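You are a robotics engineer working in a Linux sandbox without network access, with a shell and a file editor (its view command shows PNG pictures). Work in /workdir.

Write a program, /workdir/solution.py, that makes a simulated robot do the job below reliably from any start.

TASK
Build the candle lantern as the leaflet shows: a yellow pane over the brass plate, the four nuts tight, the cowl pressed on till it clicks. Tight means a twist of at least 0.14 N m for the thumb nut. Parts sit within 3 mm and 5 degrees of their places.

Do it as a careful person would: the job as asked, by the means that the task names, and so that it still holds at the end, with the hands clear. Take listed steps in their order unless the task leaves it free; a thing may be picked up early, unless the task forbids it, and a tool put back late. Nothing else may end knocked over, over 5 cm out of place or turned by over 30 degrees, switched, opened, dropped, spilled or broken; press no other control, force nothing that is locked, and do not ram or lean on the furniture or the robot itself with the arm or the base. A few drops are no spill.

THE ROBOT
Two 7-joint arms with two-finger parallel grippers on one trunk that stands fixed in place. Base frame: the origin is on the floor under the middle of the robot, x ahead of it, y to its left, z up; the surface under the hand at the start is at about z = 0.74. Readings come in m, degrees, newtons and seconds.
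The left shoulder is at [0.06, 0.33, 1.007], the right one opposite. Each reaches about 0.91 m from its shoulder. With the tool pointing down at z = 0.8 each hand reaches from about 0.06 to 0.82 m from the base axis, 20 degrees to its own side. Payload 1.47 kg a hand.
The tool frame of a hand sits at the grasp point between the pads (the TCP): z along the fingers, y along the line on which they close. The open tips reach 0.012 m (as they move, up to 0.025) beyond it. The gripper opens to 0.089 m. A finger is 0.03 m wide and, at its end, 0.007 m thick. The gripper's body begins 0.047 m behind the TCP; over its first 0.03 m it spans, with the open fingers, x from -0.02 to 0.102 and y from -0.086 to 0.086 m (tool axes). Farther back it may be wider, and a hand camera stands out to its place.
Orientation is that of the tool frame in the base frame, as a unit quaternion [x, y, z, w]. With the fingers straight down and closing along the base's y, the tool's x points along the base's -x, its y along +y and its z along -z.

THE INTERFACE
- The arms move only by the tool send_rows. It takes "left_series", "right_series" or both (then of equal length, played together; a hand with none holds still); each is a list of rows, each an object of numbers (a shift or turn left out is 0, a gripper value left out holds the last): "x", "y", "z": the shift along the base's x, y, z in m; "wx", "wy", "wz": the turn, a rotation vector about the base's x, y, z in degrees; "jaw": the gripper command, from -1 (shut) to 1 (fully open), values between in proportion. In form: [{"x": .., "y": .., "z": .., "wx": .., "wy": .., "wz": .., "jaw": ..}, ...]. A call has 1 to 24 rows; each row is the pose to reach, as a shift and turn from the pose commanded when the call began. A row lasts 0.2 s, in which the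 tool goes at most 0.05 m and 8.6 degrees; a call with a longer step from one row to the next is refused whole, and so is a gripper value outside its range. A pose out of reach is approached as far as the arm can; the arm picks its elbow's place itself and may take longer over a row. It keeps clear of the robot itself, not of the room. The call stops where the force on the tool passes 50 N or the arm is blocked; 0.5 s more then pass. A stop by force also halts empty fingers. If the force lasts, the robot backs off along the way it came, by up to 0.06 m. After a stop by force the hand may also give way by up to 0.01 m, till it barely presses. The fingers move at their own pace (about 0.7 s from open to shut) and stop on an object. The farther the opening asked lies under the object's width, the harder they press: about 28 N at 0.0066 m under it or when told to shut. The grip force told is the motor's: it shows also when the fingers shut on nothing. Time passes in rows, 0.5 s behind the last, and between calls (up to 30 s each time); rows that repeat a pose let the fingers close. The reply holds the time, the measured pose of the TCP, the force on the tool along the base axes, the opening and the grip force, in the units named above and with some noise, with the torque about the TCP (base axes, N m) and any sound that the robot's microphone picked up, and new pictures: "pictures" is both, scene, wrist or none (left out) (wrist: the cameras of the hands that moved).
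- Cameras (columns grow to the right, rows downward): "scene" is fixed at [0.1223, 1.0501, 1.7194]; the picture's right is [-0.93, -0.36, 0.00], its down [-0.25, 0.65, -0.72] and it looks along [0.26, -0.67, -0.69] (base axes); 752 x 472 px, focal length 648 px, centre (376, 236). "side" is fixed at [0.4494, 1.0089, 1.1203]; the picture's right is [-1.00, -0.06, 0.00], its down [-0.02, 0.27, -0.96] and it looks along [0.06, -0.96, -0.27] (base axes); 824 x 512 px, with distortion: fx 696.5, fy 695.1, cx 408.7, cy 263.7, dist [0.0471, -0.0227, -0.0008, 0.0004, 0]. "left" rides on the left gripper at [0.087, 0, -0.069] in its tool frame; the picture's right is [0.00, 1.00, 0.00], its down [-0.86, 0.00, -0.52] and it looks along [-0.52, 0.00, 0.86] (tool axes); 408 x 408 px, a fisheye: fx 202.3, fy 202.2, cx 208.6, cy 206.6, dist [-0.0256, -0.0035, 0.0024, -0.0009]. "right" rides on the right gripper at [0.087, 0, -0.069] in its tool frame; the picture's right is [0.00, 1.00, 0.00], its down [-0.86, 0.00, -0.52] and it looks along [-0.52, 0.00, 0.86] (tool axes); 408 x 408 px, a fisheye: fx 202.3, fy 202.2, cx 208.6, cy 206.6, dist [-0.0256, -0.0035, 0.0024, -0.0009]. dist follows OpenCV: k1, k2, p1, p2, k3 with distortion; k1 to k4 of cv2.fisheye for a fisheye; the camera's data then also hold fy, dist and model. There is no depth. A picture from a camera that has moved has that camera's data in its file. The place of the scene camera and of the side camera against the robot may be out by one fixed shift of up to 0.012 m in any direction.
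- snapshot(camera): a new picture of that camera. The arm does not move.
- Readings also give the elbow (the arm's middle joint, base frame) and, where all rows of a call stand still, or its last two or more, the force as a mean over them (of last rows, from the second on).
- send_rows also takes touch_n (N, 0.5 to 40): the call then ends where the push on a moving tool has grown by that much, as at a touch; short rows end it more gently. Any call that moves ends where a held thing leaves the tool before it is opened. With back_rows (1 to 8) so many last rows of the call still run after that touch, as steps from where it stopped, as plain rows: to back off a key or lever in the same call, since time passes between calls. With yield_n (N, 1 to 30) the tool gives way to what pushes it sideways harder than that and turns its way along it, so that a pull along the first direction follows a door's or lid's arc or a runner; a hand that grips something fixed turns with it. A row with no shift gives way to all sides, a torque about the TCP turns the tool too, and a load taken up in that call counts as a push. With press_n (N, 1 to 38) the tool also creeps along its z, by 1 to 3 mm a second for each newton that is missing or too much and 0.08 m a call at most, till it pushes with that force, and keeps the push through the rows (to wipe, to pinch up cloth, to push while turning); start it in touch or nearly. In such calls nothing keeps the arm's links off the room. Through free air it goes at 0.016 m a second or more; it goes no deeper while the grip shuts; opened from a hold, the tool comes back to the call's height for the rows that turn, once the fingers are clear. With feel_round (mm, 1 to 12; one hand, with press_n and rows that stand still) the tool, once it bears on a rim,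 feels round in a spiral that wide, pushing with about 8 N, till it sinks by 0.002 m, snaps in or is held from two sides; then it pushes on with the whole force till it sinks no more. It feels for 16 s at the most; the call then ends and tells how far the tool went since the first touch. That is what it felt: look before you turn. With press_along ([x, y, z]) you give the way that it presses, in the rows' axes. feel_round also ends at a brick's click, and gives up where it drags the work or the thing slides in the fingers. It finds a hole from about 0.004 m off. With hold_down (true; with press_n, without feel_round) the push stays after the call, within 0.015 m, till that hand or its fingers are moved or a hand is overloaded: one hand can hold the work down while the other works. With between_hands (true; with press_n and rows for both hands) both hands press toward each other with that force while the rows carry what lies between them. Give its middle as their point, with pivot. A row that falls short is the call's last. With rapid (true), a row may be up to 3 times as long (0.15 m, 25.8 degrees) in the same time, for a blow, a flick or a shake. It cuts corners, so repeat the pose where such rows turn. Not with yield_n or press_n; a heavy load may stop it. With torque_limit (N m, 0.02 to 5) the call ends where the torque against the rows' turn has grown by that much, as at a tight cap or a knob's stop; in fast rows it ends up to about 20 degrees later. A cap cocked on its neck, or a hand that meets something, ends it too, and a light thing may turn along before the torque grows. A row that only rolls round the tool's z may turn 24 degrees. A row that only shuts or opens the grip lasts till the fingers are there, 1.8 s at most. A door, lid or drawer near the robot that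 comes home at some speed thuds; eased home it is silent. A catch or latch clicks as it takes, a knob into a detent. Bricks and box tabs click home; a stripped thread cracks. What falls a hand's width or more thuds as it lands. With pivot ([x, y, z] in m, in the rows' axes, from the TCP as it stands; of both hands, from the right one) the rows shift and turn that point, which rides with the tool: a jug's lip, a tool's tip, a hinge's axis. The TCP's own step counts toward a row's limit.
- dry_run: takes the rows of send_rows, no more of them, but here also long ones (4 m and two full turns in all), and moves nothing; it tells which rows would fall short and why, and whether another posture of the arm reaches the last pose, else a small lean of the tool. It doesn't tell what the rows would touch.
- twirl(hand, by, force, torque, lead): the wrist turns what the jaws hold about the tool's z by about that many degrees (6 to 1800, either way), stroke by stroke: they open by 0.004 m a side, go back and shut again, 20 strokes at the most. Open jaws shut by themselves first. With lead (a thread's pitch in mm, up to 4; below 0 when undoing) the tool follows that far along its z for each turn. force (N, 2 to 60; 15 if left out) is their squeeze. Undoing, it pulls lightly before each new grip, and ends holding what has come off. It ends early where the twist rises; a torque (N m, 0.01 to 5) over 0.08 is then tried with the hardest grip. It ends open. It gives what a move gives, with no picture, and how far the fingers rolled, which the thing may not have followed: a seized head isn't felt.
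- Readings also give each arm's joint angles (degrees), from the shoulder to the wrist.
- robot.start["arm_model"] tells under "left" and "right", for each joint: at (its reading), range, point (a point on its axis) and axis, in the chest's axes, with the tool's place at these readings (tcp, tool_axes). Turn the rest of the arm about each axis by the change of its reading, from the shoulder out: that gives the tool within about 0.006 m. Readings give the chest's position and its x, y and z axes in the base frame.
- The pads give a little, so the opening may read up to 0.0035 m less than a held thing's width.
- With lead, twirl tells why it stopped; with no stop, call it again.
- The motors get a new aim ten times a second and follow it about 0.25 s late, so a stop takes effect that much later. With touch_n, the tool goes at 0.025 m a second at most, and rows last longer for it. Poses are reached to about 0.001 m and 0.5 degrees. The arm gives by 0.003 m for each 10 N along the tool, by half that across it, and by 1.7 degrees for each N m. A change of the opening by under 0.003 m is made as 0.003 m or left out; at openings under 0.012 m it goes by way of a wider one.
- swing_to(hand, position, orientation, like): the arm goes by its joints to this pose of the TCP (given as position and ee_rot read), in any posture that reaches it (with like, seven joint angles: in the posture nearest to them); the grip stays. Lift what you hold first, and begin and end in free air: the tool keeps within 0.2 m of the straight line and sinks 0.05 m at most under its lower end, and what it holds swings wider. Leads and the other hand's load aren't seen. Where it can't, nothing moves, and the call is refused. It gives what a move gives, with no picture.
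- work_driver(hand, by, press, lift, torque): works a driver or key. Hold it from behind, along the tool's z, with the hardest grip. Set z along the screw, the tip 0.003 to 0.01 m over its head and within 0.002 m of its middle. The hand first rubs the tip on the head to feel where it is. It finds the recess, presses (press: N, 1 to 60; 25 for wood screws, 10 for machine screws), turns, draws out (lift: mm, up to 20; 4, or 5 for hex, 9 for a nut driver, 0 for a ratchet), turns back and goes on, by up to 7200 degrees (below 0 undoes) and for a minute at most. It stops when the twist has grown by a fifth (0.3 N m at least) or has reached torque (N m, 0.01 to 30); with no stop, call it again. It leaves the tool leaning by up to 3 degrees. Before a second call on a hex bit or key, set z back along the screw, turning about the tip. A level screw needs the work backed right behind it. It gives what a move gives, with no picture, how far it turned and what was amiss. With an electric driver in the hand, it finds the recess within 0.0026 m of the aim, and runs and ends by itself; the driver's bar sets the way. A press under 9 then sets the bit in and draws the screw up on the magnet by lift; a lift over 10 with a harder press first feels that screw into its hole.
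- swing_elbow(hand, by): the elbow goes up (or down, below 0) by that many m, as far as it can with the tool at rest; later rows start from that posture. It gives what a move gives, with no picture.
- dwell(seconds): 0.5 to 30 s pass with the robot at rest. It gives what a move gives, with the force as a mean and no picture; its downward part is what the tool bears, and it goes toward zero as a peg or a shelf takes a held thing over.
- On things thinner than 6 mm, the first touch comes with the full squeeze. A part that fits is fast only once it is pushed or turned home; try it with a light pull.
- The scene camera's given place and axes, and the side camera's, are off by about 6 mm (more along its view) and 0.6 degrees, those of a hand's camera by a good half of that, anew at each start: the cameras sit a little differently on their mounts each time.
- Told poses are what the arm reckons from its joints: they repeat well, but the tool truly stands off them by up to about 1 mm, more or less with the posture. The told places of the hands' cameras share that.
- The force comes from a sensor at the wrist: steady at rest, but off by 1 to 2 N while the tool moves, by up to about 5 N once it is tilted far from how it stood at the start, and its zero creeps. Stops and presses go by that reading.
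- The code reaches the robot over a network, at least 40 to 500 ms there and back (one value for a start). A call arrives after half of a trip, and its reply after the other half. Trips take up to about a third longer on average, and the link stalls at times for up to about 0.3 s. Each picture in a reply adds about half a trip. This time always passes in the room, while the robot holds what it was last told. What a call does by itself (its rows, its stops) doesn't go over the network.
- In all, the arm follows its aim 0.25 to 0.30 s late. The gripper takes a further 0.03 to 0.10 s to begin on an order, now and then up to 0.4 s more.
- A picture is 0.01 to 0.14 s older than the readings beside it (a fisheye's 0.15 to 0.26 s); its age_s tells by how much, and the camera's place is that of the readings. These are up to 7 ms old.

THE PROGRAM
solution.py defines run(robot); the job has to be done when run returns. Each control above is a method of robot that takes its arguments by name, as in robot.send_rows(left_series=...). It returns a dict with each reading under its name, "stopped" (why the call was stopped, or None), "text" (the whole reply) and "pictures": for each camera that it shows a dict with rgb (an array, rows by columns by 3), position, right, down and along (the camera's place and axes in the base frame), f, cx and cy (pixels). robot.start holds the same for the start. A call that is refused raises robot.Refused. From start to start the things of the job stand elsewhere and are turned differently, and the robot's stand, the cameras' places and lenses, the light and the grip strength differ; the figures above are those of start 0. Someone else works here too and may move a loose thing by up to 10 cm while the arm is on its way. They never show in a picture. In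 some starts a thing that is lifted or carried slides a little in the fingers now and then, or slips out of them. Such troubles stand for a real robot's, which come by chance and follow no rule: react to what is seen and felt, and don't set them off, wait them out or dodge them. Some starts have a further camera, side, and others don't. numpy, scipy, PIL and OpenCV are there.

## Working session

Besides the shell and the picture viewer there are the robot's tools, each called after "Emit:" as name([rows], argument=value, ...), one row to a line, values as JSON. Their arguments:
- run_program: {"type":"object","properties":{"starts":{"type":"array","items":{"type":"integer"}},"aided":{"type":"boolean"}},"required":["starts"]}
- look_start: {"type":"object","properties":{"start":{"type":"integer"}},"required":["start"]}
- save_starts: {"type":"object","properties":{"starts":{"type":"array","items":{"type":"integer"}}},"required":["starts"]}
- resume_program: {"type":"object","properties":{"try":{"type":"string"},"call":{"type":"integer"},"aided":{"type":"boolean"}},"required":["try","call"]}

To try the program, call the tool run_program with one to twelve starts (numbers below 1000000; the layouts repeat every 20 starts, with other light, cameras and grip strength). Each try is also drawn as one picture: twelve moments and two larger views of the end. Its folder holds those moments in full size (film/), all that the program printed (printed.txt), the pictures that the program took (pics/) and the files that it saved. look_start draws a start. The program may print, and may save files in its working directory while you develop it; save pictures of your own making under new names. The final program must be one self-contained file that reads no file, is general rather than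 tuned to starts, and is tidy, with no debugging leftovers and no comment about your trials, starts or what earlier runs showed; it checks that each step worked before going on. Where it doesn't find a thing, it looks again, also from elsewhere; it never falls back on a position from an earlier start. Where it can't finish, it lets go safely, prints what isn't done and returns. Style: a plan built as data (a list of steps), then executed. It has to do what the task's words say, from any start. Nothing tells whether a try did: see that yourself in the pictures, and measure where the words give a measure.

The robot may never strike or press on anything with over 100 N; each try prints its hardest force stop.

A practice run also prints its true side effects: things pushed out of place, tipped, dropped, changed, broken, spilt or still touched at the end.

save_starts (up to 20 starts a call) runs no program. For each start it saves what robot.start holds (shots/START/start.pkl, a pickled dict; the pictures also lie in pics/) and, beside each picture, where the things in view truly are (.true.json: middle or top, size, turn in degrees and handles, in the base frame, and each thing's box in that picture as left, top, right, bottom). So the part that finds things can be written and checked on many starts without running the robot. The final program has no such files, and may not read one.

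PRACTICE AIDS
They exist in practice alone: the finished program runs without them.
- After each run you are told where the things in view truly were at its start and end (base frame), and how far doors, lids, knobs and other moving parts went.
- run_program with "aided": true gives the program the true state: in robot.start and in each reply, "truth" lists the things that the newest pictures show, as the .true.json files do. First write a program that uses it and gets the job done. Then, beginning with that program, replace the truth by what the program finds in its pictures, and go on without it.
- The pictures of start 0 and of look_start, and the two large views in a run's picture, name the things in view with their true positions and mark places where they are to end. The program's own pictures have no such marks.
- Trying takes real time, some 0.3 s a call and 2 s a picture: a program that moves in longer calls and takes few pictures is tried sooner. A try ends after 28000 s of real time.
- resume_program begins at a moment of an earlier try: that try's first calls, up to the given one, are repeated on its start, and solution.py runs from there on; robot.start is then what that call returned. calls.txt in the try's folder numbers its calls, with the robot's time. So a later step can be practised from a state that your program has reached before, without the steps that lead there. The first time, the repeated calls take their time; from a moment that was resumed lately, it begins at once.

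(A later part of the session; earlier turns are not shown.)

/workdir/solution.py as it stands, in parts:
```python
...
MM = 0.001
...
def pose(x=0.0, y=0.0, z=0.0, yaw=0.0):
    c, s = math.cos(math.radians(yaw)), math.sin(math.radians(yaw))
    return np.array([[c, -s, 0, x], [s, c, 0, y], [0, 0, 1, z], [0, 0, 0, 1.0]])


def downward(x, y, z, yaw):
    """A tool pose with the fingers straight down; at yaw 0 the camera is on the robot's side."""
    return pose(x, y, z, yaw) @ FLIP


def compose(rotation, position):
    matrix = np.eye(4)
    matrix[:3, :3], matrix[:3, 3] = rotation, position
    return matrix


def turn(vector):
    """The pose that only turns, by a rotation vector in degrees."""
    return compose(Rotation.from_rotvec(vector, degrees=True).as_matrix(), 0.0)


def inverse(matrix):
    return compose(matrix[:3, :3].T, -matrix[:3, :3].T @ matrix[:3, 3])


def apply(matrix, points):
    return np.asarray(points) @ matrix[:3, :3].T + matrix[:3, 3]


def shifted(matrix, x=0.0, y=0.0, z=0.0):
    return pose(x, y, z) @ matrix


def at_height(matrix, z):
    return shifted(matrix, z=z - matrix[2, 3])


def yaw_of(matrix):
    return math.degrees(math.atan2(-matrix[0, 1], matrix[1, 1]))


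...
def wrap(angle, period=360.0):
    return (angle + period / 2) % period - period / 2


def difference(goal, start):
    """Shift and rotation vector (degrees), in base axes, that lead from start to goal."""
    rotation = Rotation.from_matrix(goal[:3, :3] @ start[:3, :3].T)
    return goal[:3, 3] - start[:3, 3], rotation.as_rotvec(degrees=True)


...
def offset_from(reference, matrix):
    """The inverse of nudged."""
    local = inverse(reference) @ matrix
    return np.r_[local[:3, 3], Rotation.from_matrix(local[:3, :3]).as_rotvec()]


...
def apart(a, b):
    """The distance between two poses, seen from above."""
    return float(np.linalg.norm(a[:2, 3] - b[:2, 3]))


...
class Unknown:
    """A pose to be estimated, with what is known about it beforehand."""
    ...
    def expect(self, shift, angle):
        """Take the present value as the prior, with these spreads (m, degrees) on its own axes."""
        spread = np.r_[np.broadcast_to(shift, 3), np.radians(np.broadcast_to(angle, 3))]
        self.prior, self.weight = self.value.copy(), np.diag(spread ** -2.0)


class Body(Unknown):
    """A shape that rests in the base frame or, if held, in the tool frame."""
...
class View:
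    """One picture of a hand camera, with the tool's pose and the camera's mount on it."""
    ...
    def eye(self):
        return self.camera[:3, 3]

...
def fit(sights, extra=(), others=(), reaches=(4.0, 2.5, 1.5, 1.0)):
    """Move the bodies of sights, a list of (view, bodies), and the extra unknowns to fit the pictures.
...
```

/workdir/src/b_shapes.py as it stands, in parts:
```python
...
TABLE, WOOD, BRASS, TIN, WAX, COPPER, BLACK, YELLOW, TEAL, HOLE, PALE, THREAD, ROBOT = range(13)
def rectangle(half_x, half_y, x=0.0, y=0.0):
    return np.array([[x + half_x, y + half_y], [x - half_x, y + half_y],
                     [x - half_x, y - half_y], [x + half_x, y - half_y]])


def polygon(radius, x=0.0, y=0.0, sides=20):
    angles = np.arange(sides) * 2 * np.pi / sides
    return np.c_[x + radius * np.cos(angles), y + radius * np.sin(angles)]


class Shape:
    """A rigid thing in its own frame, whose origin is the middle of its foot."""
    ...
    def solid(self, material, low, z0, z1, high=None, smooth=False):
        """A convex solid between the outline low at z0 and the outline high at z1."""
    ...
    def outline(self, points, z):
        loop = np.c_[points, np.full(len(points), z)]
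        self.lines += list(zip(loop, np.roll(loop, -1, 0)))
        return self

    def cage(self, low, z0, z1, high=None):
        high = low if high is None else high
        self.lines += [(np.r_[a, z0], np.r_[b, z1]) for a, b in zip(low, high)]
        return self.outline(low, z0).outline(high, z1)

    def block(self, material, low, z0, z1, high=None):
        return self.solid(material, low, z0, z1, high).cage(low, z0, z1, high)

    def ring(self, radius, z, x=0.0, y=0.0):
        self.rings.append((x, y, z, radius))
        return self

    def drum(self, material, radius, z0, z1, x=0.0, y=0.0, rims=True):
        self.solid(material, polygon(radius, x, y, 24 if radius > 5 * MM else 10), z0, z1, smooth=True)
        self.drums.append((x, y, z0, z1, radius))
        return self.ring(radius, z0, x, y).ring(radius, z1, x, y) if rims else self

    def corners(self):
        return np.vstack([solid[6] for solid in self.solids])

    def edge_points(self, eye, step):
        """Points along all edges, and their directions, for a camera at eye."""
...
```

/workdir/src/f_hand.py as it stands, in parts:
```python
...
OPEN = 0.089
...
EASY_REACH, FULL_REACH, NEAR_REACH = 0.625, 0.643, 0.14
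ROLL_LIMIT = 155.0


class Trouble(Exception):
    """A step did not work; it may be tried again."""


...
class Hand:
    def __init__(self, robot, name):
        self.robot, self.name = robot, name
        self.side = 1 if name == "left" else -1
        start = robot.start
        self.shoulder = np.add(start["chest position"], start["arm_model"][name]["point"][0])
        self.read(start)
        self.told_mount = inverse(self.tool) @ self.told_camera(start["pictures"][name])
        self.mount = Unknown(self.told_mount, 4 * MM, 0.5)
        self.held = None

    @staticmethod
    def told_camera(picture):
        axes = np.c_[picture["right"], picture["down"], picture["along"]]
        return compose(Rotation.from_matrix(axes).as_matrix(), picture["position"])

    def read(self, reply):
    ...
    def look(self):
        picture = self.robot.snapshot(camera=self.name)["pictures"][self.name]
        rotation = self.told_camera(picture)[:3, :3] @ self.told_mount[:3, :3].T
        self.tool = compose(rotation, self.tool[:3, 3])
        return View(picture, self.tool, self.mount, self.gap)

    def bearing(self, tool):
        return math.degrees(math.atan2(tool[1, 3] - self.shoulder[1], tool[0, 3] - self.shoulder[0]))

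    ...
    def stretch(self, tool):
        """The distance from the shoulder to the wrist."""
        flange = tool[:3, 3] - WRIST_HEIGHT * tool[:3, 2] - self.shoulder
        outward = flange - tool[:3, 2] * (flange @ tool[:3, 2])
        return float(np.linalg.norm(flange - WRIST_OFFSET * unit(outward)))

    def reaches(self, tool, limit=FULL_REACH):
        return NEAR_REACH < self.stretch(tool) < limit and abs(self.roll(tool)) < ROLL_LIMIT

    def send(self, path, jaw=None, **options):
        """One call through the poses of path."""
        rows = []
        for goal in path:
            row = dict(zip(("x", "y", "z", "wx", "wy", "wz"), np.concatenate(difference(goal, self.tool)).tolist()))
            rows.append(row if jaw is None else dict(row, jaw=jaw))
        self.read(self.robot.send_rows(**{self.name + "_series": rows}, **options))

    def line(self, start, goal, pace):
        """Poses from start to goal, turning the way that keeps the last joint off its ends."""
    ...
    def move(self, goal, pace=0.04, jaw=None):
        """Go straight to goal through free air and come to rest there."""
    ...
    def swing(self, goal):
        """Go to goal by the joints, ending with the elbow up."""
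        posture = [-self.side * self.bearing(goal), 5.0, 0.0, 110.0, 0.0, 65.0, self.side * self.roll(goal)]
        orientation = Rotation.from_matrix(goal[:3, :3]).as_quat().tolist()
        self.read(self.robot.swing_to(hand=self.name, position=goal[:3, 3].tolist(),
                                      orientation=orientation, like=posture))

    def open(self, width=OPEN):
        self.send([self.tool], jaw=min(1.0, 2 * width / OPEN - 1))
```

View /workdir/dev/a.png

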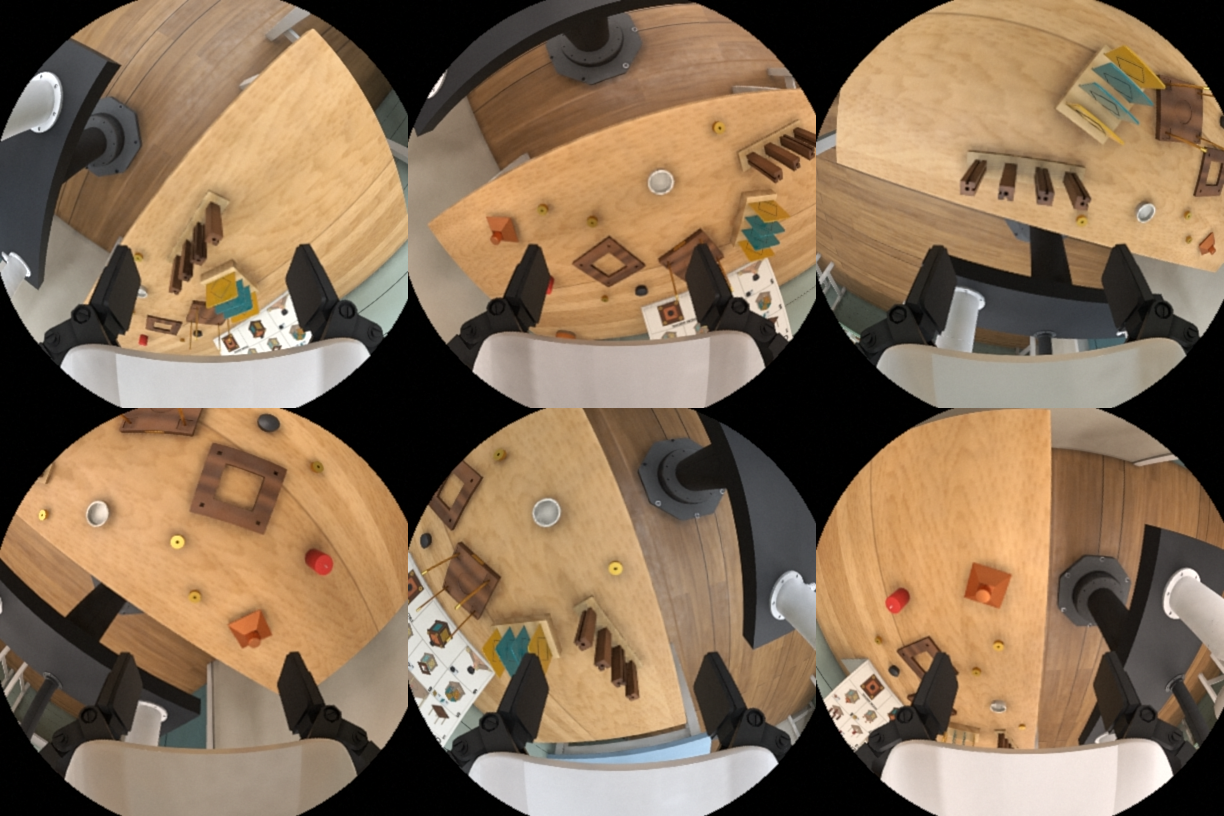

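```bash
cd /workdir && cat > src/c_parts.py <<'E'


# ---------------------------------------------------------------------------
# The kit and the gripper
# ---------------------------------------------------------------------------

TABLE_HEIGHT = 0.74
HALF, PLATE_TOP, ROD, ROD_TOP = 62 * MM, 15 * MM, 46 * MM, 123 * MM
POST_LENGTH, PANE_HEIGHT, FRAME_THICKNESS = 90 * MM, 86 * MM, 10 * MM
CORNERS = [(ROD, ROD), (-ROD, ROD), (-ROD, -ROD), (ROD, -ROD)]
FILM = 0.05 * MM


def square(half, x=0.0, y=0.0):
    return rectangle(half, half, x, y)


def base_shape():
    shape = Shape().block(WOOD, square(HALF), 0, PLATE_TOP)
    for x, y in CORNERS:
        shape.drum(BRASS, 2.05 * MM, PLATE_TOP, 111 * MM, x, y, rims=False)
        shape.drum(THREAD, 2.45 * MM, 111 * MM, ROD_TOP, x, y)
    return shape


def post_shape():
    """The grooves are in the faces towards +x and +y."""
    h, w, d = 10 * MM, 2.22 * MM, 6 * MM
    shape = Shape()
    for x0, x1, y0, y1 in [(-h, d, -h, d), (d, h, -h, -w), (d, h, w, h), (-h, -w, d, h), (w, d, d, h)]:
        shape.solid(WOOD, rectangle((x1 - x0) / 2, (y1 - y0) / 2, (x0 + x1) / 2, (y0 + y1) / 2), 0, POST_LENGTH)
    section = [(h, h), (w, h), (w, d), (-w, d), (-w, h), (-h, h), (-h, -h), (h, -h), (h, -w), (d, -w), (d, w), (h, w)]
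    shape.cage(np.array(section), 0, POST_LENGTH)
    return shape.solid(HOLE, polygon(3.1 * MM), -FILM, POST_LENGTH + FILM).ring(3.1 * MM, POST_LENGTH)


def pane_shape(colour):
    return Shape().block(colour, rectangle(39.5 * MM, 1.45 * MM), 0, PANE_HEIGHT)


def frame_shape():
    window, shape = 32 * MM, Shape()
    for middle in ((HALF + window) / 2, -(HALF + window) / 2):
        shape.solid(WOOD, rectangle((HALF - window) / 2, HALF, middle, 0), 0, FRAME_THICKNESS)
        shape.solid(WOOD, rectangle(window, (HALF - window) / 2, 0, middle), 0, FRAME_THICKNESS)
    for x, y in CORNERS:
        hole = square(3.35 * MM, x, y)
        shape.solid(HOLE, hole, 0, FRAME_THICKNESS + FILM).outline(hole, FRAME_THICKNESS)
    return shape.cage(square(HALF), 0, FRAME_THICKNESS).cage(square(window), 0, FRAME_THICKNESS)


def nut_shape():
    shape = Shape().drum(BRASS, 7 * MM, 0, 4 * MM).drum(BRASS, 11 * MM, 4 * MM, 14 * MM)
    return shape.solid(HOLE, polygon(2.5 * MM), -FILM, 14 * MM + FILM).ring(2.5 * MM, 14 * MM)


def hood_shape():
    shape = Shape().block(COPPER, square(30.5 * MM), 0, 6 * MM).block(COPPER, square(35 * MM), 6 * MM, 8 * MM)
    shape.block(COPPER, square(35 * MM), 8 * MM, 30.5 * MM, square(13 * MM))
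    return shape.drum(COPPER, 12 * MM, 30.5 * MM, 50 * MM)


def cowl_shape():
    shape = Shape().drum(BLACK, 15 * MM, 0, 8 * MM).drum(BLACK, 18 * MM, 8 * MM, 18 * MM)
    return shape.solid(BLACK, polygon(18 * MM), 18 * MM, 24 * MM, polygon(3 * MM), smooth=True)


def dish_shape():
    shape = Shape().solid(TIN, polygon(23 * MM, sides=24), 0, 16 * MM, smooth=True)
    return shape.ring(23 * MM, 16 * MM)


def candle_shape():
    return Shape().drum(WAX, 19 * MM, 0, 45 * MM)


def tip_reach(gap):
    """How far the fingertips stand beyond the TCP at this opening."""
    return float(np.interp(gap, [0, 0.022, 0.036, 0.049, 0.067, 0.078, 0.089],
                           [0.0247, 0.0253, 0.0246, 0.023, 0.0194, 0.0163, 0.0125]))


def gripper_shape(gap):
    """The fingers with their links, the body and the camera, in the tool frame."""
    tip = tip_reach(gap)
    shape = Shape()
    for side in (1, -1):
        shape.solid(ROBOT, rectangle(0.016, 0.004, 0, side * (gap / 2 + 0.0035)), tip - 0.05, tip)
        shape.solid(ROBOT, rectangle(0.016, 0.006, 0, side * (gap / 2 + 0.006)), tip - 0.05, tip - 0.009)
        shape.solid(ROBOT, rectangle(0.02, 0.026, 0, side * (0.38 * gap + 0.026)), -0.08, -0.035)
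        shape.solid(ROBOT, rectangle(0.02, 0.025, 0, side * (gap / 2 + 0.025)), -0.04, tip - 0.038,
                    rectangle(0.018, 0.01, 0, side * (gap / 2 + 0.01)))
    shape.solid(ROBOT, rectangle(0.04, 0.05), -0.075, -0.045, rectangle(0.022, 0.05))
    shape.solid(ROBOT, rectangle(0.04, 0.05), -0.25, -0.075)
    shape.solid(ROBOT, rectangle(0.02, 0.018, 0.086), -0.25, -0.05)
    return shape.solid(ROBOT, rectangle(0.075, 0.03), -0.25, -0.09)


@dataclass(eq=False)
class Kind:
    """A sort of part, and how it is gripped from above."""
    name: str
    shape: Shape
    period: float           # the turn about the upright after which it is the same again; 0 if it is round
    width: float            # between the pads
    tips: float             # the fingertips' height above its foot
    room: float             # how much wider the fingers open to pass it
    headings: tuple = tuple(range(0, 360, 15))
    offsets: tuple = (0.0,)

    def __post_init__(self):
        self.height = self.shape.corners()[:, 2].max()

    def grips(self, lean=0.0):
        """Poses of the tool in the part's frame."""
        tips = self.tips + 0.015 * abs(math.sin(math.radians(lean)))
        return [pose(yaw=heading) @ downward(0, offset, tips, 0) @ turn([0, lean, 0]) @ pose(z=-tip_reach(self.width))
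                for heading in self.headings for offset in self.offsets]


SIDES = (0, 90, 180, 270)
BASE = Kind("base", base_shape(), 90, 4.5 * MM, 85 * MM, 24 * MM, (45, 135, 225, 315), (ROD * 2 ** 0.5, -ROD * 2 ** 0.5))
DISH = Kind("dish", dish_shape(), 0, 46 * MM, 6 * MM, 16 * MM)
CANDLE = Kind("candle", candle_shape(), 0, 38 * MM, 22 * MM, 16 * MM)
POST = Kind("post", post_shape(), 360, 20 * MM, 58 * MM, 14 * MM, SIDES)
YELLOW_PANE = Kind("yellow pane", pane_shape(YELLOW), 180, 3 * MM, 56 * MM, 14 * MM, (0, 180))
TEAL_PANE = Kind("teal pane", pane_shape(TEAL), 180, 3 * MM, 56 * MM, 14 * MM, (0, 180))
FRAME = Kind("frame", frame_shape(), 90, 30 * MM, 1.5 * MM, 16 * MM, SIDES, (47 * MM, -47 * MM))
NUT = Kind("nut", nut_shape(), 0, 22 * MM, 3.5 * MM, 16 * MM)
HOOD = Kind("hood", hood_shape(), 90, 24 * MM, 33 * MM, 16 * MM)
COWL = Kind("cowl", cowl_shape(), 0, 36 * MM, 5 * MM, 16 * MM)
E
python - <<'E'
import re
s=open('/workdir/src/b_shapes.py').read()
s=s.replace('''    def corners(self):''','''    def add(self, other, place):
        """Take in another shape, which stands upright at place."""
        rotation, shift = place[:3, :3], place[:3, 3]
        for material, normals, offsets, faces, middle, radius, corners in other.solids:
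            normals = normals @ rotation.T
            self.solids.append((material, normals, offsets + normals @ shift, faces,
                                apply(place, middle), radius, apply(place, corners)))
        self.lines += [(apply(place, a), apply(place, b)) for a, b in other.lines]
        self.rings += [(*apply(place, ring[:3]), ring[3]) for ring in other.rings]
        self.drums += [(*apply(place, (x, y, z0)), z1 + shift[2], radius) for x, y, z0, z1, radius in other.drums]
        return self

    def distance(self, points):
        """Roughly how far points are outside the shape."""
        return np.min([(points @ normals.T - offsets).max(1) for _, normals, offsets, *_ in self.solids], 0)

    def corners(self):''')
open('/workdir/src/b_shapes.py','w').write(s)
s=open('/workdir/src/f_hand.py').read()
s=s.replace('''        self.told_mount = inverse(self.tool) @ self.told_camera(start["pictures"][name])
        self.mount = Unknown(self.told_mount, 4 * MM, 0.5)
        self.held = None

    @staticmethod
    def told_camera(picture):
        axes = np.c_[picture["right"], picture["down"], picture["along"]]
        return compose(Rotation.from_matrix(axes).as_matrix(), picture["position"])
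''','''        self.mount = Unknown(MOUNT, 4 * MM, 0.5)
        self.held, self.calibrated = None, False
''')
s=s.replace('''        rotation = self.told_camera(picture)[:3, :3] @ self.told_mount[:3, :3].T
        self.tool = compose(rotation, self.tool[:3, 3])
        return View(picture, self.tool, self.mount, self.gap)''','''        axes = Rotation.from_matrix(np.c_[picture["right"], picture["down"], picture["along"]]).as_matrix()
        self.tool = compose(axes @ MOUNT[:3, :3].T, self.tool[:3, 3])
        return View(picture, self.tool, self.mount, self.gap)''')
s=s.replace('''ROLL_LIMIT = 155.0
''','''ROLL_LIMIT = 155.0
MOUNT = pose(0.0867, 0, -0.069) @ turn([0, -31.14, 0]) @ pose(yaw=90)
''')
open('/workdir/src/f_hand.py','w').write(s)
E
cat > src/g_bench.py <<'E'


# ---------------------------------------------------------------------------
# The bench: the parts, and picking and placing them
# ---------------------------------------------------------------------------

LEVEL = (0.1, 0.1)
PARK = (0.36, 0.56, 1.05)


class Part(Body):
    def __init__(self, kind, value):
        super().__init__(kind.shape, value, MM, 1.0)
        self.kind = kind
        self.seat = None
        self.cloud = kind.shape.edge_points(np.zeros(3), 4 * MM)[0]

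    def rest(self, shift, yaw):
        """Expect it where it is thought to stand, within these spreads."""
        self.expect((shift, shift, 0.2 * MM), (*LEVEL, yaw if self.kind.period else 0.01))

    @property
    def top(self):
        return apply(self.value, self.shape.corners())[:, 2].max()


@dataclass
class Step:
    """One part of the leaflet: what goes where in the base's frame."""
    name: str
    kind: Kind
    seat: np.ndarray
    entry: float            # the height of its foot where it first meets the lantern
    finish: object = None   # what is done with it once it is on


class Bench:
    def __init__(self, robot):
        self.robot = robot
        self.hands = [Hand(robot, "left"), Hand(robot, "right")]
        self.parts, self.base = [], None

    def standing(self, *without):
        return [part for part in self.parts if not part.held and part not in without]

    def lantern(self):
        return [part for part in self.parts if part.seat is not None]

    def scene(self, *without):
        return [(part.shape, part.value) for part in self.standing(*without)]

    def clearance(self, tool, gap, *without):
        points = np.vstack([apply(part.value, part.cloud) for part in self.standing(*without)])
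        local = apply(inverse(tool), points)
        local = local[np.hypot(local[:, 0], local[:, 1]) < 0.14]
        return min(0.03, gripper_shape(gap).distance(local).min(initial=1.0))

    def travel_height(self, below):
        """The height of the TCP at which what hangs this far below it clears everything."""
        return max(part.top for part in self.standing()) + 0.018 + below

    def hanging(self, hand):
        below = tip_reach(0.02)
        if hand.held:
            below = max(below, -(apply(hand.held.value, hand.held.shape.corners()) @ hand.tool[2, :3]).min())
        return below

    def rise(self, hand):
        height = self.travel_height(self.hanging(hand))
        if hand.tool[2, 3] < height - 3 * MM:
            hand.move(at_height(hand.tool, height))

    def travel(self, hand, goal, jaw=None):
        """Bring the hand over everything to goal, with the other hand out of the way."""
        for other in self.hands:
            if other is not hand:
                self.park(other)
        height = self.travel_height(self.hanging(hand))
        if apart(hand.tool, goal) > 0.01 or abs(wrap(yaw_of(goal) - yaw_of(hand.tool))) > 10:
            self.rise(hand)
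            hand.move(at_height(goal, max(height, goal[2, 3])), jaw=jaw)
        hand.move(goal, jaw=jaw)

    def park(self, hand):
        goal = downward(PARK[0], hand.side * PARK[1], PARK[2], 180)
        if apart(hand.tool, goal) > 0.02:
            self.rise(hand)
            hand.move(goal)

    def refine(self, views, parts, extra=(), reaches=(5.0, 3.0, 1.5, 1.0)):
        return fit([(view, parts) for view in views], [view.slack for view in views] + list(extra),
                   self.scene(*parts), reaches)

    def calibrate(self, hand, part):
        """Find the camera's mount from pictures of one part, between which only the last joint turns."""
        views = []
        for roll in (-135, -45, 45, 135):
            x, y = part.value[:2, 3]
            spot = downward(x, y, self.travel_height(0.025), 0)
            self.travel(hand, downward(*spot[:3, 3], hand.bearing(spot) + roll - 180))
            views.append(hand.look())
        part.rest(5 * MM, 3)
        for view in views:
            view.slack.expect(0.15 * MM, 0.04)
        self.refine(views, [part], [hand.mount], (8.0, 5.0, 3.0, 1.5, 1.0))
        dbg("mount", hand.name, offset_from(MOUNT, hand.mount.value) * S6, part)

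    def cost(self, hand, tool, gap, hanging, *without):
        """How awkward this pose of the tool is; infinite if it cannot be taken."""
        above = at_height(tool, max(tool[2, 3], self.travel_height(hanging)))
        if not (hand.reaches(tool) and hand.reaches(above)):
            return math.inf
        clearance = self.clearance(tool, gap, *without)
        if clearance < MM:
            return math.inf
        return 0.01 / clearance + (hand.roll(tool) / 120) ** 4 + max(0.0, hand.stretch(above) - 0.6) / 0.02

    def choose(self, part, places, hands):
        """The best (cost, hand, grip, place) for taking the part to one of places."""
        kind, options = part.kind, []
        for hand in hands:
            known = {}
            for grip in kind.grips():
                taking = self.cost(hand, part.value @ grip, kind.width + kind.room, grip[2, 3], part)
                for index, place in enumerate(places if taking < math.inf else []):
                    key = np.round(place @ grip, 4).tobytes()
                    if key not in known:
                        known[key] = self.cost(hand, place @ grip, kind.width + 8 * MM, grip[2, 3], part)
                    options.append((taking + known[key], hand, grip, index))
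        return min(options, key=lambda option: option[0], default=(math.inf, None, None, None))

    def pick(self, hand, part, grip):
        kind = part.kind
        lift = kind.height - kind.tips + 0.02
        self.travel(hand, shifted(part.value @ grip, z=lift), jaw=jaw_for(kind.width + kind.room))
        for _ in range(3):
            part.rest(3 * MM, 3)
            self.refine([hand.look()], [part])
            dbg("over", part)
            goal = part.value @ grip
            if apart(hand.tool, goal) < 0.7 * MM and abs(wrap(yaw_of(goal) - yaw_of(hand.tool))) < 1:
                break
            hand.adjust(shifted(goal, z=lift))
        hand.lower(goal, 4.0)
        if hand.stopped:
            raise Trouble(f"the fingers met something on the way down to the {kind.name}")
        part.rest(1 * MM, 1)
        self.refine([hand.look()], [part])
        dbg("around", part, (inverse(hand.tool) @ part.value)[:3, 3] * 1000)
        hand.shut()
        dbg("shut", hand.gap, hand.force)
        if abs(hand.gap + 1 * MM - kind.width) > 3 * MM:
            raise Trouble(f"the {kind.name} is not between the fingers")
        view = hand.look()
        part.value, part.held, hand.held = inverse(hand.tool) @ part.value, True, part
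        part.grasp = part.value.copy()
        self.expect_held(part, (1 * MM, 1 * MM, 0.3 * MM), (0.15, 0.15, 1.0))
        fit([(view, [part])], (), self.scene())
        dbg("held", part)
        part.grasp = part.value.copy()
        self.probe(view, part)
        self.rise(hand)

    def probe(self, view, part):
        keep = part.value
        self.expect_held(part, (3 * MM, 0.5 * MM, 3 * MM), (0.5, 4, 0.5))
        cov = fit([(view, [part])], (), self.scene())[part]
        dbg("  loose", part, np.sqrt(np.diag(cov)) * S6)
        part.value = keep

    @staticmethod
    def expect_held(part, shift, angle):
        """Spreads along and about the tool's axes."""
        axes = np.kron(np.eye(2), part.value[:3, :3])
        part.expect(shift, angle)
        part.weight = axes.T @ part.weight @ axes
        if not part.kind.period:
            part.weight[5, 5] += 1e8

    def sight_lantern(self, view):
        """Follow the lantern as a whole, then let each of its parts settle."""
        parts, back = self.lantern(), inverse(self.base.value)
        shape = Shape()
        for part in parts:
            shape.add(part.shape, back @ part.value)
        whole = Body(shape, self.base.value, (3 * MM, 3 * MM, 0.2 * MM), (*LEVEL, 3))
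        held = [(part.shape, part.place(view)) for part in self.parts if part.held]
        others = self.scene(*parts) + held
        fit([(view, [whole])], [view.slack], others)
        for part in parts:
            part.value = whole.value @ back @ part.value
            part.rest(0.5 * MM, 1)
        fit([(view, parts)], [view.slack], others, (1.5, 1.0))
        dbg("lantern", self.base, round(whole.support, 2), offset_from(np.eye(4), view.slack.value) * S6)

    def aim(self, hand, seat, height):
        """Bring the held part's foot to this height over its seat; returns the tool's pose with it seated."""
        part = hand.held
        goal = self.base.value @ seat @ inverse(part.value)
        lift = height - seat[2, 3]
        self.travel(hand, shifted(goal, z=lift))
        for _ in range(5):
            view = hand.look()
            self.sight_lantern(view)
            part.value = part.grasp
            self.expect_held(part, (0.3 * MM, 0.3 * MM, 0.2 * MM), (0.1, 0.1, 0.3))
            fit([(view, [part])], (), self.scene())
            dbg("held", part)
            self.probe(view, part)
            goal = self.base.value @ seat @ inverse(part.place(view)) @ hand.tool
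            error = (self.base.value @ seat)[:2, 3] - part.place(view)[:2, 3]
            twist = wrap(yaw_of(goal) - yaw_of(hand.tool))
            dbg("error", error * 1000, round(twist, 2), difference(goal, hand.tool)[1])
            if np.linalg.norm(error) < 0.25 * MM and abs(twist) < 0.4:
                break
            hand.adjust(shifted(goal, z=lift))
        return goal

    def release(self, hand):
        part = hand.held
        part.value, part.held, hand.held = hand.tool @ part.value, False, None
        hand.open(part.kind.width + 10 * MM)

    def install(self, step):
        part = min((part for part in self.standing() if part.kind is step.kind and part.seat is None),
                   key=lambda part: apart(part.value, self.base.value))
        seats = [step.seat @ pose(yaw=yaw) for yaw in np.arange(0, 360, step.kind.period or 15)]
        cost, hand, grip, index = self.choose(part, [self.base.value @ seat for seat in seats], self.hands)
        dbg("STEP", step.name, cost, hand and hand.name, REC.n)
        self.pick(hand, part, grip)
        seat = seats[index]
        goal = self.aim(hand, seat, step.entry + 6 * MM)
        hand.lower(shifted(goal, z=-4 * MM), 4.0)
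        dbg("lowered", (hand.tool @ part.value)[2, 3] * 1000 - 740, seat[2, 3] * 1000, hand.force, hand.torque, hand.stopped and hand.stopped[:20], REC.n)
        hand.look()
        if hand.tool[2, 3] > goal[2, 3] + 2.5 * MM:
            hand.send([hand.tool] * 2, press_n=8, feel_round=3)
            dbg("felt", hand.reply["text"][:400])
            hand.lower(at_height(hand.tool, goal[2, 3] - 4 * MM), 4.0)
            dbg("lowered", (hand.tool @ part.value)[2, 3] * 1000 - 740, seat[2, 3] * 1000, hand.force, hand.torque, REC.n)
        self.release(hand)
        part.seat = seat
        part.value = self.base.value @ seat
        self.rise(hand)
E
cat > src/h_plan.py <<'E'


# ---------------------------------------------------------------------------
# The plan
# ---------------------------------------------------------------------------

RECESS, POCKET = 12 * MM, 12 * MM
POST_TOP = POCKET + POST_LENGTH
FRAME_TOP = POST_TOP + FRAME_THICKNESS


def make_plan():
    """The leaflet's steps, in the frame of a base whose brass plate is on its -y side."""
    plan = [Step("the dish into the recess", DISH, pose(z=RECESS), PLATE_TOP),
            Step("the candle into the dish", CANDLE, pose(z=RECESS + 2 * MM), RECESS + 16 * MM)]
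    plan += [Step(f"post {i + 1} over its rod", POST, pose(x, y, POCKET, 180 + 90 * i), ROD_TOP)
             for i, (x, y) in enumerate(CORNERS)]
    plan += [Step(f"{kind.name} {i % 2 + 1} into its grooves", kind, pose(yaw=yaw) @ pose(0, -ROD, PLATE_TOP), POST_TOP)
             for i, (kind, yaw) in enumerate([(YELLOW_PANE, 0), (YELLOW_PANE, 180), (TEAL_PANE, 90), (TEAL_PANE, 270)])]
    plan += [Step("the frame over the rods", FRAME, pose(z=POST_TOP), ROD_TOP)]
    return plan
E
cat >> src/f_hand.py <<'E'

    def shut(self):
        self.send([self.tool] * 2, jaw=-1.0)

    def adjust(self, goal):
        """A small correction, made by way of a higher pose so that the joints' slack does not swallow it."""
        self.send([shifted(goal, z=4 * MM), goal, goal])

    def lower(self, goal, touch):
        """Go straight to goal, stopping at a touch."""
        self.send(self.line(self.tool, goal, 0.01)[:23] + [goal], touch_n=touch)
E
python - <<'E'
s=open('/workdir/src/f_hand.py').read()
s=s.replace('''class Trouble(Exception):''','''def jaw_for(width):
    return min(1.0, 2 * width / OPEN - 1)


class Trouble(Exception):''').replace("jaw=min(1.0, 2 * width / OPEN - 1))","jaw=jaw_for(width))")
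open('/workdir/src/f_hand.py','w').write(s)
E
cat > dev/harness.py <<'E'

import pickle as _pk, time as _tm, traceback as _tb
S6=np.array([1e3,1e3,1e3,57.3,57.3,57.3])
_LOG=[]
def _fmt(a):
    if isinstance(a,Body):
        return f"[{getattr(getattr(a,'kind',None),'name','')} {(a.value[:3,3]*1000).round(2)} yaw {yaw_of(a.value):.2f} n {(a.value[:2,2]*57.3).round(2)} sup {a.support:.2f}/{a.count}]"
    if isinstance(a,float): return f"{a:.4g}"
    return str(a)
def dbg(*a): _LOG.append(f"{REC.n if REC else 0}: "+" ".join(_fmt(x) for x in a))
class _Rec:
    def __init__(s,r): s.r=r; s.start=r.start; s.Refused=r.Refused; s.log=[('start',{},r.start)]; s.n=0
    def __getattr__(s,k):
        f=getattr(s.r,k)
        def g(**kw):
            s.n+=1
            try: r=f(**kw)
            except s.Refused as e:
                s.log.append((k,kw,('refused',str(e)))); raise
            s.log.append((k,kw,r)); return r
        return g
_run=run
REC=None
def run(robot):
    global REC
    np.set_printoptions(suppress=True,precision=2,linewidth=200)
    REC=_Rec(robot); t=_tm.time()
    try: _run(REC)
    except Exception: print(_tb.format_exc()[-700:])
    finally:
        _pk.dump(REC.log,open('log.pkl','wb')); open('dbg.txt','w').write("\n".join(_LOG)+"\n"); print('calls',REC.n,'real',round(_tm.time()-t),'cpu',round(_tm.process_time()))
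E
cat > dev/run0.py <<'E'

T0=[(BASE,0.506,0.211,0.74,-80),(DISH,0.318,0.106,0.74,0),(CANDLE,0.363,0.032,0.74,0),(POST,0.336,0.442,0.75,-72),(POST,0.352,0.395,0.75,108),(POST,0.367,0.347,0.75,18),(POST,0.383,0.3,0.75,-72),
(YELLOW_PANE,0.452,0.389,0.748,-94),(TEAL_PANE,0.487,0.387,0.748,-94),(TEAL_PANE,0.522,0.384,0.748,-94),(YELLOW_PANE,0.557,0.382,0.748,-94),(FRAME,0.596,-0.027,0.74,-164),(HOOD,0.346,-0.211,0.74,93),
(NUT,0.564,-0.146,0.74,0),(NUT,0.56,-0.218,0.74,0),(NUT,0.451,0.039,0.74,0),(NUT,0.69,0.02,0.74,0),(COWL,0.4925,-0.188,0.74,0)]
def run(robot):
    b=Bench(robot)
    b.parts=[Part(k,pose(x,y,z,a)) for k,x,y,z,a in T0]; b.base=b.parts[0]; b.base.seat=np.eye(4)
    L,R=b.hands
    L.swing(downward(0.40,0.44,1.0,180)); R.swing(downward(0.42,-0.3,1.0,180))
    b.calibrate(L,b.base)
    for s in make_plan(): b.install(s)
E
cat src/*.py dev/run0.py dev/harness.py > solution.py && python -c "
exec(open('solution.py').read()); print(MOUNT.round(4))"
```

```text
[[ 0.     -0.8559 -0.5171  0.0867]
 [ 1.      0.      0.      0.    ]
 [ 0.     -0.5171  0.8559 -0.069 ]
 [ 0.      0.      0.      1.    ]]
```

Emit:
run_program(starts=[0])

```text
start 0: the program ran to its end; ended at 349 s after 221 calls; force stops 2, the hardest at 54 N; side effects: lantern pane is still touched; lantern pane is still touched; picture: runs/007_start0/film.png
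truly, at the start (base frame, m): lantern base middle [0.506, 0.211, 0.802], turned -80.0 degrees; candle dish middle [0.318, 0.106, 0.748], turned 151.0 degrees; stub candle middle [0.363, 0.032, 0.762], turned 137.0 degrees; grooved post middle [0.336, 0.442, 0.795], turned -72.0 degrees; yellow pane middle [0.452, 0.389, 0.791], turned -94.0 degrees; grooved post middle [0.352, 0.395, 0.795], turned 108.0 degrees; teal pane middle [0.487, 0.387, 0.791], turned -94.0 degrees; grooved post middle [0.367, 0.347, 0.795], turned 18.0 degrees; yellow pane middle [0.557, 0.382, 0.791], turned -94.0 degrees; grooved post middle [0.383, 0.3, 0.795], turned -72.0 degrees; teal pane middle [0.522, 0.384, 0.791], turned -94.0 degrees; top frame middle [0.596, -0.027, 0.745], turned -164.0 degrees; copper hood middle [0.346, -0.211, 0.765], turned 93.0 degrees; thumb nut middle [0.564, -0.146, 0.747], turned 83.0 degrees; thumb nut middle [0.56, -0.218, 0.747], turned -64.0 degrees; thumb nut middle [0.451, 0.039, 0.747], turned -175.0 degrees
truly, at the end (base frame, m): lantern base middle [0.494, 0.169, 0.802], turned 177.0 degrees; candle dish middle [0.495, 0.168, 0.761], turned 86.0 degrees; stub candle middle [0.495, 0.168, 0.779], turned 88.0 degrees; grooved post middle [0.45, 0.218, 0.798], turned -90.0 degrees; yellow pane middle [0.522, 0.177, 0.856], turned 104.0 degrees; grooved post middle [0.542, 0.213, 0.798], turned 174.0 degrees; teal pane middle [0.486, 0.406, 0.791], turned -93.0 degrees; grooved post middle [0.537, 0.121, 0.798], turned 88.0 degrees; yellow pane middle [0.496, 0.217, 0.799], turned -3.0 degrees; grooved post middle [0.446, 0.126, 0.798], turned -3.0 degrees; teal pane middle [0.521, 0.405, 0.791], turned -93.0 degrees; top frame middle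 [0.596, -0.027, 0.745], turned -164.0 degrees; copper hood middle [0.346, -0.211, 0.765], turned 93.0 degrees; thumb nut middle [0.564, -0.146, 0.747], turned 83.0 degrees; thumb nut middle [0.56, -0.218, 0.747], turned -64.0 degrees; thumb nut middle [0.451, 0.039, 0.747], turned -175.0 degrees
^^^^^^^^^^^^^^^^^^^^^^^^^^^^^^^^^^^^^^^^^^^^^^^^^
  File "solution.py", line 526, in fit
    pull[where] = -unknown.weight @ offset_from(unknown.prior, unknown.value)
                                    ~~~~~~~~~~~^^^^^^^^^^^^^^^^^^^^^^^^^^^^^^
  File "solution.py", line 82, in offset_from
    return np.r_[local[:3, 3], Rotation.from_matrix(local[:3, :3]).as_rotvec()]
                               ~~~~~~~~~~~~~~~~~~~~^^^^^^^^^^^^^^^
  File "scipy/spatial/transform/_rotation.pyx", line 1143, in scipy.spatial.transform._rotation.Rotation.from_matrix
ValueError: Non-positive determinant (left-handed or null coordinate frame) in rotation matrix 0: [[ 0.  0. -0.]
 [ 0.  0.  0.]
 [-0.  0.  0.]].

calls 221 real 270 cpu 11
```

```bash
cd /workdir && cut -c1-210 runs/007_start0/dbg.txt | head -120
```

```text
15: mount left [-1.02  0.21  2.44 -0.31 -0.16 -0.05] [base [506.61 211.2  740.  ] yaw -79.33 n [-0.08 -0.08] sup 0.78/3335]
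15: STEP the dish into the recess 2.851 left 15
18: over [dish [318.38 105.61 739.95] yaw -0.00 n [-0.    0.01] sup 0.98/64]
20: over [dish [318.2  105.43 739.92] yaw -0.00 n [-0.    0.01] sup 0.98/64]
22: around [dish [318.02 105.18 739.91] yaw -0.00 n [0.01 0.01] sup 0.72/75] [-0.    0.48 29.39]
23: shut 0.0444 [ 0.4  0.3 -0.1]
24: held [dish [-0.37  0.69 28.65] yaw 135.12 n [-0.01  0.  ] sup 0.60/40]
24:   loose [dish [-1.72  0.7  29.5 ] yaw 135.12 n [ 1.43 -0.16] sup 0.72/40] [0.91 0.89 1.02 0.82 0.82 0.01]
28: lantern [base [505.8  210.41 740.02] yaw -79.55 n [-0.04 -0.21] sup 0.68/820] 0.67 [ 0.01 -0.    0.02 -0.03  0.01  0.  ]
28: held [dish [-0.31  0.47 28.74] yaw 135.12 n [-0.03  0.01] sup 0.95/40]
28:   loose [dish [-0.22  0.39 28.71] yaw 135.12 n [-0.33  0.09] sup 0.95/40] [0.76 0.76 0.85 0.64 0.63 0.01]
28: error [-0.02 -1.17] -0.5 [ 0.44 -0.12 -0.5 ]
30: lantern [base [506.   210.34 740.01] yaw -79.55 n [-0.04 -0.29] sup 0.70/815] 0.7 [-0.    0.01 -0.02 -0.02 -0.   -0.  ]
30: held [dish [-0.31  0.48 28.74] yaw 135.12 n [-0.03  0.01] sup 0.95/40]
30:   loose [dish [-0.26  0.41 28.73] yaw 135.12 n [-0.31  0.1 ] sup 0.95/40] [0.77 0.76 0.86 0.64 0.63 0.01]
30: error [-0.75  0.62] -0 [-0.15  0.17 -0.  ]
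32: lantern [base [505.77 210.2  740.04] yaw -79.61 n [-0.04 -0.32] sup 0.70/816] 0.7 [-0.   -0.    0.07 -0.01 -0.   -0.  ]
32: held [dish [-0.3   0.47 28.74] yaw 135.12 n [-0.03  0.01] sup 0.95/40]
32:   loose [dish [-0.1   0.4  28.61] yaw 135.12 n [-0.41  0.08] sup 0.95/40] [0.76 0.76 0.85 0.63 0.62 0.01]
32: error [ 0.41 -0.32] -0.05 [-0.09  0.16 -0.05]
34: lantern [base [505.97 210.26 740.12] yaw -79.47 n [-0.05 -0.32] sup 0.69/813] 0.69 [-0.   -0.    0.13 -0.   -0.   -0.  ]
34: held [dish [-0.3   0.46 28.74] yaw 135.12 n [-0.03  0.01] sup 0.97/40]
34:   loose [dish [-0.19  0.38 28.68] yaw 135.12 n [-0.35  0.09] sup 0.97/40] [0.76 0.76 0.85 0.64 0.63 0.01]
34: error [-0.26 -0.1 ] 0.08 [ 0.06 -0.32  0.08]
36: lantern [base [505.78 210.34 740.06] yaw -79.61 n [-0.02 -0.35] sup 0.67/824] 0.68 [ 0.01  0.   -0.1  -0.01  0.01 -0.  ]
36: held [dish [-0.3   0.48 28.75] yaw 135.12 n [-0.03  0.01] sup 0.95/40]
36:   loose [dish [-0.32  0.41 28.8 ] yaw 135.12 n [-0.26  0.08] sup 0.95/40] [0.76 0.76 0.86 0.64 0.63 0.01]
36: error [0.22 0.34] -0.07 [ 0.39  0.36 -0.07]
38: lowered 12.85 12 [ 0.4 -0.5  0.3] [0.05 0.03 0.  ] stopped in row 3 (le 38
41: STEP the candle into the dish 1.448 left 41
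44: over [candle [362.31  33.09 739.76] yaw -0.00 n [ 0.02 -0.02] sup 0.72/137]
46: over [candle [362.26  32.79 739.46] yaw -0.00 n [ 0.04 -0.05] sup 0.72/137]
48: around [candle [361.75  32.84 739.06] yaw -0.00 n [ 0.03 -0.09] sup 0.80/174] [-0.31  0.07 45.84]
49: shut 0.0375 [-0.1  0.3  0.5]
50: held [candle [-0.74  0.48 46.66] yaw 135.03 n [ 0.29 -0.24] sup 0.64/98]
50:   loose [candle [-2.28  0.42 48.7 ] yaw 135.04 n [ 1.16 -0.04] sup 0.91/100] [0.16 0.18 0.25 0.57 0.49 0.01]
54: lantern [base [506.23 210.41 740.09] yaw -79.42 n [-0.01 -0.25] sup 0.69/794] 0.68 [0.28 0.12 0.24 0.02 0.01 0.  ]
54: held [candle [ 0.1   0.77 47.19] yaw 135.03 n [ 0.32 -0.23] sup 0.47/93]
54:   loose [candle [ 4.43  0.52 44.65] yaw 135.03 n [ 0.48 -0.24] sup 0.75/89] [0.23 0.19 0.37 1.35 1.3  0.01]
54: error [-0.35  0.63] -0.01 [-0.45 -0.01 -0.01]
56: lantern [base [506.11 210.41 740.07] yaw -79.50 n [-0.03 -0.24] sup 0.66/779] 0.67 [ 0.03 -0.01  0.04  0.01 -0.    0.  ]
56: held [candle [-0.02  0.69 47.22] yaw 135.03 n [ 0.33 -0.23] sup 0.48/92]
56:   loose [candle [ 5.7   0.31 44.32] yaw 135.05 n [-2.31 -0.23] sup 0.75/91] [0.23 0.22 0.26 1.12 1.07 0.01]
56: error [-0.13 -0.08] -0.11 [ 0.03  0.16 -0.11]
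57: lowered 26.68 14 [ 0.5 -0.2  0.5] [0.02 0.06 0.  ] stopped in row 2 (le 57
59: felt t: 85.6
left_position: [0.5049, 0.2079, 0.8023]
left_ee_rot: [0.996, 0.091, -0.001, -0.004]
left_contact_force: [0.5, 0.3, 0.6]
left_mean force: [-0.64, 0.4, 6.15]
left_wrist_torque: [-0.03, 0.09, 0.0]
left_finger_gap: 0.0375
left_finger_force: 27.7
left_joint angles: [23.6, 13.9, -8.1, 129.8, 2.5, 36.7, 24.2]
left_elbow: [0.1742, 0.2879, 1.279]
right_position: [0.3601, -0.5597, 1.0499]
right_ee_r
60: lowered 15.07 14 [0.1 0.5 0.7] [-0.03  0.04 -0.01] 60
62: STEP post 1 over its rod 2.541 left 62
65: over [post [383.7  300.55 749.92] yaw -71.37 n [-0.02 -0.  ] sup 1.00/139]
67: over [post [383.76 300.39 749.84] yaw -71.05 n [-0.02  0.  ] sup 1.00/138]
69: around [post [384.01 300.1  749.74] yaw -71.50 n [0.01 0.01] sup 1.00/104] [-1.31  0.75 83.45]
70: shut 0.02 [0.  0.4 0.4]
71: held [post [-0.98  0.91 83.72] yaw 0.50 n [ 0.35 -0.35] sup 1.00/34]
71:   loose [post [-1.19  0.91 84.29] yaw 0.46 n [-0.08 -0.33] sup 1.00/35] [2.5  0.42 1.12 0.27 1.02 0.46]
76: lantern [base [506.58 211.42 740.06] yaw -79.44 n [-0.11 -0.22] sup 0.72/438] 0.7 [-0.22 -0.13 -0.12 -0.01 -0.03  0.01]
76: held [post [-1.02  0.65 83.67] yaw 0.33 n [ 0.33 -0.28] sup 0.95/74]
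76:   loose [post [-1.18  0.41 84.48] yaw 0.22 n [-0.43 -0.04] sup 0.96/74] [0.52 0.16 0.51 0.15 0.42 0.44]
76: error [0.85 0.97] -0.23 [ 0.09  0.11 -0.23]
78: lantern [base [507.03 211.44 740.05] yaw -79.27 n [-0.06 -0.19] sup 0.77/439] 0.76 [-0.15 -0.12 -0.08  0.02 -0.02  0.01]
78: held [post [-1.03  0.64 83.67] yaw 0.35 n [ 0.33 -0.28] sup 0.95/73]
78:   loose [post [-1.36  0.39 84.53] yaw 0.23 n [-0.36 -0.02] sup 0.96/74] [0.46 0.16 0.51 0.15 0.41 0.44]
78: error [-0.32  0.74] 0.47 [0.07 0.18 0.47]
80: lantern [base [506.61 211.27 739.99] yaw -79.18 n [-0.07 -0.22] sup 0.72/458] 0.73 [-0.03  0.06 -0.15 -0.01 -0.   -0.  ]
80: held [post [-1.04  0.62 83.68] yaw 0.34 n [ 0.33 -0.28] sup 0.90/77]
80:   loose [post [-1.24  0.39 84.49] yaw 0.26 n [-0.4  -0.04] sup 0.92/76] [0.5  0.16 0.51 0.15 0.42 0.44]
80: error [-0.14 -0.75] 0.03 [-0.33 -0.04  0.03]
82: lantern [base [506.64 211.36 740.01] yaw -79.25 n [-0.09 -0.27] sup 0.74/436] 0.75 [-0.01  0.04  0.02 -0.01  0.01 -0.  ]
82: held [post [-1.03  0.63 83.67] yaw 0.33 n [ 0.33 -0.28] sup 0.93/75]
82:   loose [post [-1.24  0.39 84.54] yaw 0.21 n [-0.45 -0.02] sup 0.95/74] [0.52 0.16 0.51 0.15 0.42 0.44]
82: error [ 0.12 -0.05] -0.05 [ 0.38 -0.32 -0.05]
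83: lowered 12.32 12 [-0.2  0.3  0.3] [ 0.02 -0.02 -0.01] stopped in row 14 (l 83
86: STEP post 2 over its rod 2.37 left 86
90: over [post [367.49 347.73 749.91] yaw 18.04 n [-0.  0.] sup 1.00/132]
92: over [post [367.74 347.98 749.82] yaw 18.79 n [-0.01  0.  ] sup 1.00/129]
94: around [post [367.73 347.52 749.7 ] yaw 18.59 n [0.01 0.01] sup 1.00/109] [-0.09  0.45 83.6 ]
95: shut 0.02 [ 0.1  0.  -0.1]
96: held [post [ 0.35  0.15 83.88] yaw -90.07 n [-0.07  0.13] sup 1.00/29]
96:   loose [post [ 0.37  0.14 84.16] yaw -90.04 n [-0.37  0.13] sup 1.00/29] [0.42 2.54 1.12 0.93 0.27 0.48]
101: lantern [base [506.74 211.96 740.03] yaw -78.91 n [-0.2  -0.22] sup 0.73/566] 0.72 [-0.15  0.14  0.06 -0.04 -0.04  0.01]
101: held [post [ 0.14  0.02 83.89] yaw -90.09 n [-0.07  0.12] sup 0.59/127]
101:   loose [post [-1.08 -0.01 83.23] yaw -90.11 n [-0.28  0.21] sup 0.60/123] [0.15 0.54 0.96 0.75 0.24 0.49]
101: error [0.61 1.23] 0.12 [ 0.34 -0.45  0.12]
103: lantern [base [507.55 212.66 740.06] yaw -78.35 n [-0.28 -0.1 ] sup 0.72/566] 0.73 [-0.07  0.07  0.09 -0.02 -0.04  0.01]
103: held [post [ 0.08  0.01 83.86] yaw -90.08 n [-0.08  0.12] sup 0.56/128]
103:   loose [post [-0.93 -0.03 83.72] yaw -90.10 n [-0.7   0.25] sup 0.63/123] [0.15 0.53 0.82 0.66 0.24 0.49]
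103: error [-0.47  0.75] 0.69 [-0.36 -0.21  0.68]
105: lantern [base [507.82 213.25 740.19] yaw -77.85 n [-0.3  -0.05] sup 0.73/571] 0.74 [-0.1   0.02  0.26  0.   -0.03  0.01]
105: held [post [ 0.09  0.01 83.86] yaw -90.08 n [-0.08  0.13] sup 0.53/133]
105:   loose [post [-1.15 -0.01 83.  ] yaw -90.11 n [-0.09  0.23] sup 0.56/133] [0.15 0.62 1.06 0.9  0.24 0.49]
105: error [0.45 0.93] 0.43 [0.06 0.13 0.43]
107: lantern [base [507.79 213.3  740.25] yaw -78.04 n [-0.34 -0.08] sup 0.71/565] 0.73 [-0.04  0.03  0.12 -0.01 -0.    0.  ]
107: held [post [ 0.06  0.03 83.86] yaw -90.07 n [-0.08  0.12] sup 0.57/127]
107:   loose [post [-1.27 -0.   82.84] yaw -90.09 n [0.07 0.22] sup 0.60/123] [0.15 0.66 1.04 0.94 0.24 0.49]
107: error [-0.44  0.7 ] -0.22 [ 0.1   0.06 -0.22]
109: lantern [base [508.17 214.27 740.29] yaw -77.44 n [-0.33  0.  ] sup 0.72/569] 0.74 [ 0.01  0.    0.11  0.01 -0.03  0.  ]
109: held [post [ 0.09  0.02 83.88] yaw -90.08 n [-0.07  0.13] sup 0.53/133]
109:   loose [post [-1.11 -0.02 83.47] yaw -90.11 n [-0.43  0.25] sup 0.57/129] [0.15 0.54 0.84 0.69 0.25 0.49]
109: error [0.36 0.71] 0.39 [-0.41 -0.1   0.39]
111: lowered 30.72 12 [ 0.3 -0.1 -0.3] [-0.02  0.04  0.  ] stopped in row 12 (l 111
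113: felt t: 177.0
left_position: [0.5361, 0.2701, 0.8512]
left_ee_rot: [0.78, -0.626, 0.009, 0.007]
left_contact_force: [-1.3, -4.6, 8.3]
left_mean force: [-0.37, 0.24, 7.6]
left_wrist_torque: [-0.2, 0.16, 0.02]
left_finger_gap: 0.02
left_finger_force: 28.4
left_joint angles: [30.1, 11.6, -24.0, 124.5, 8.4, 44.7, -76.9]
left_elbow: [0.1619, 0.295, 1.284]
```

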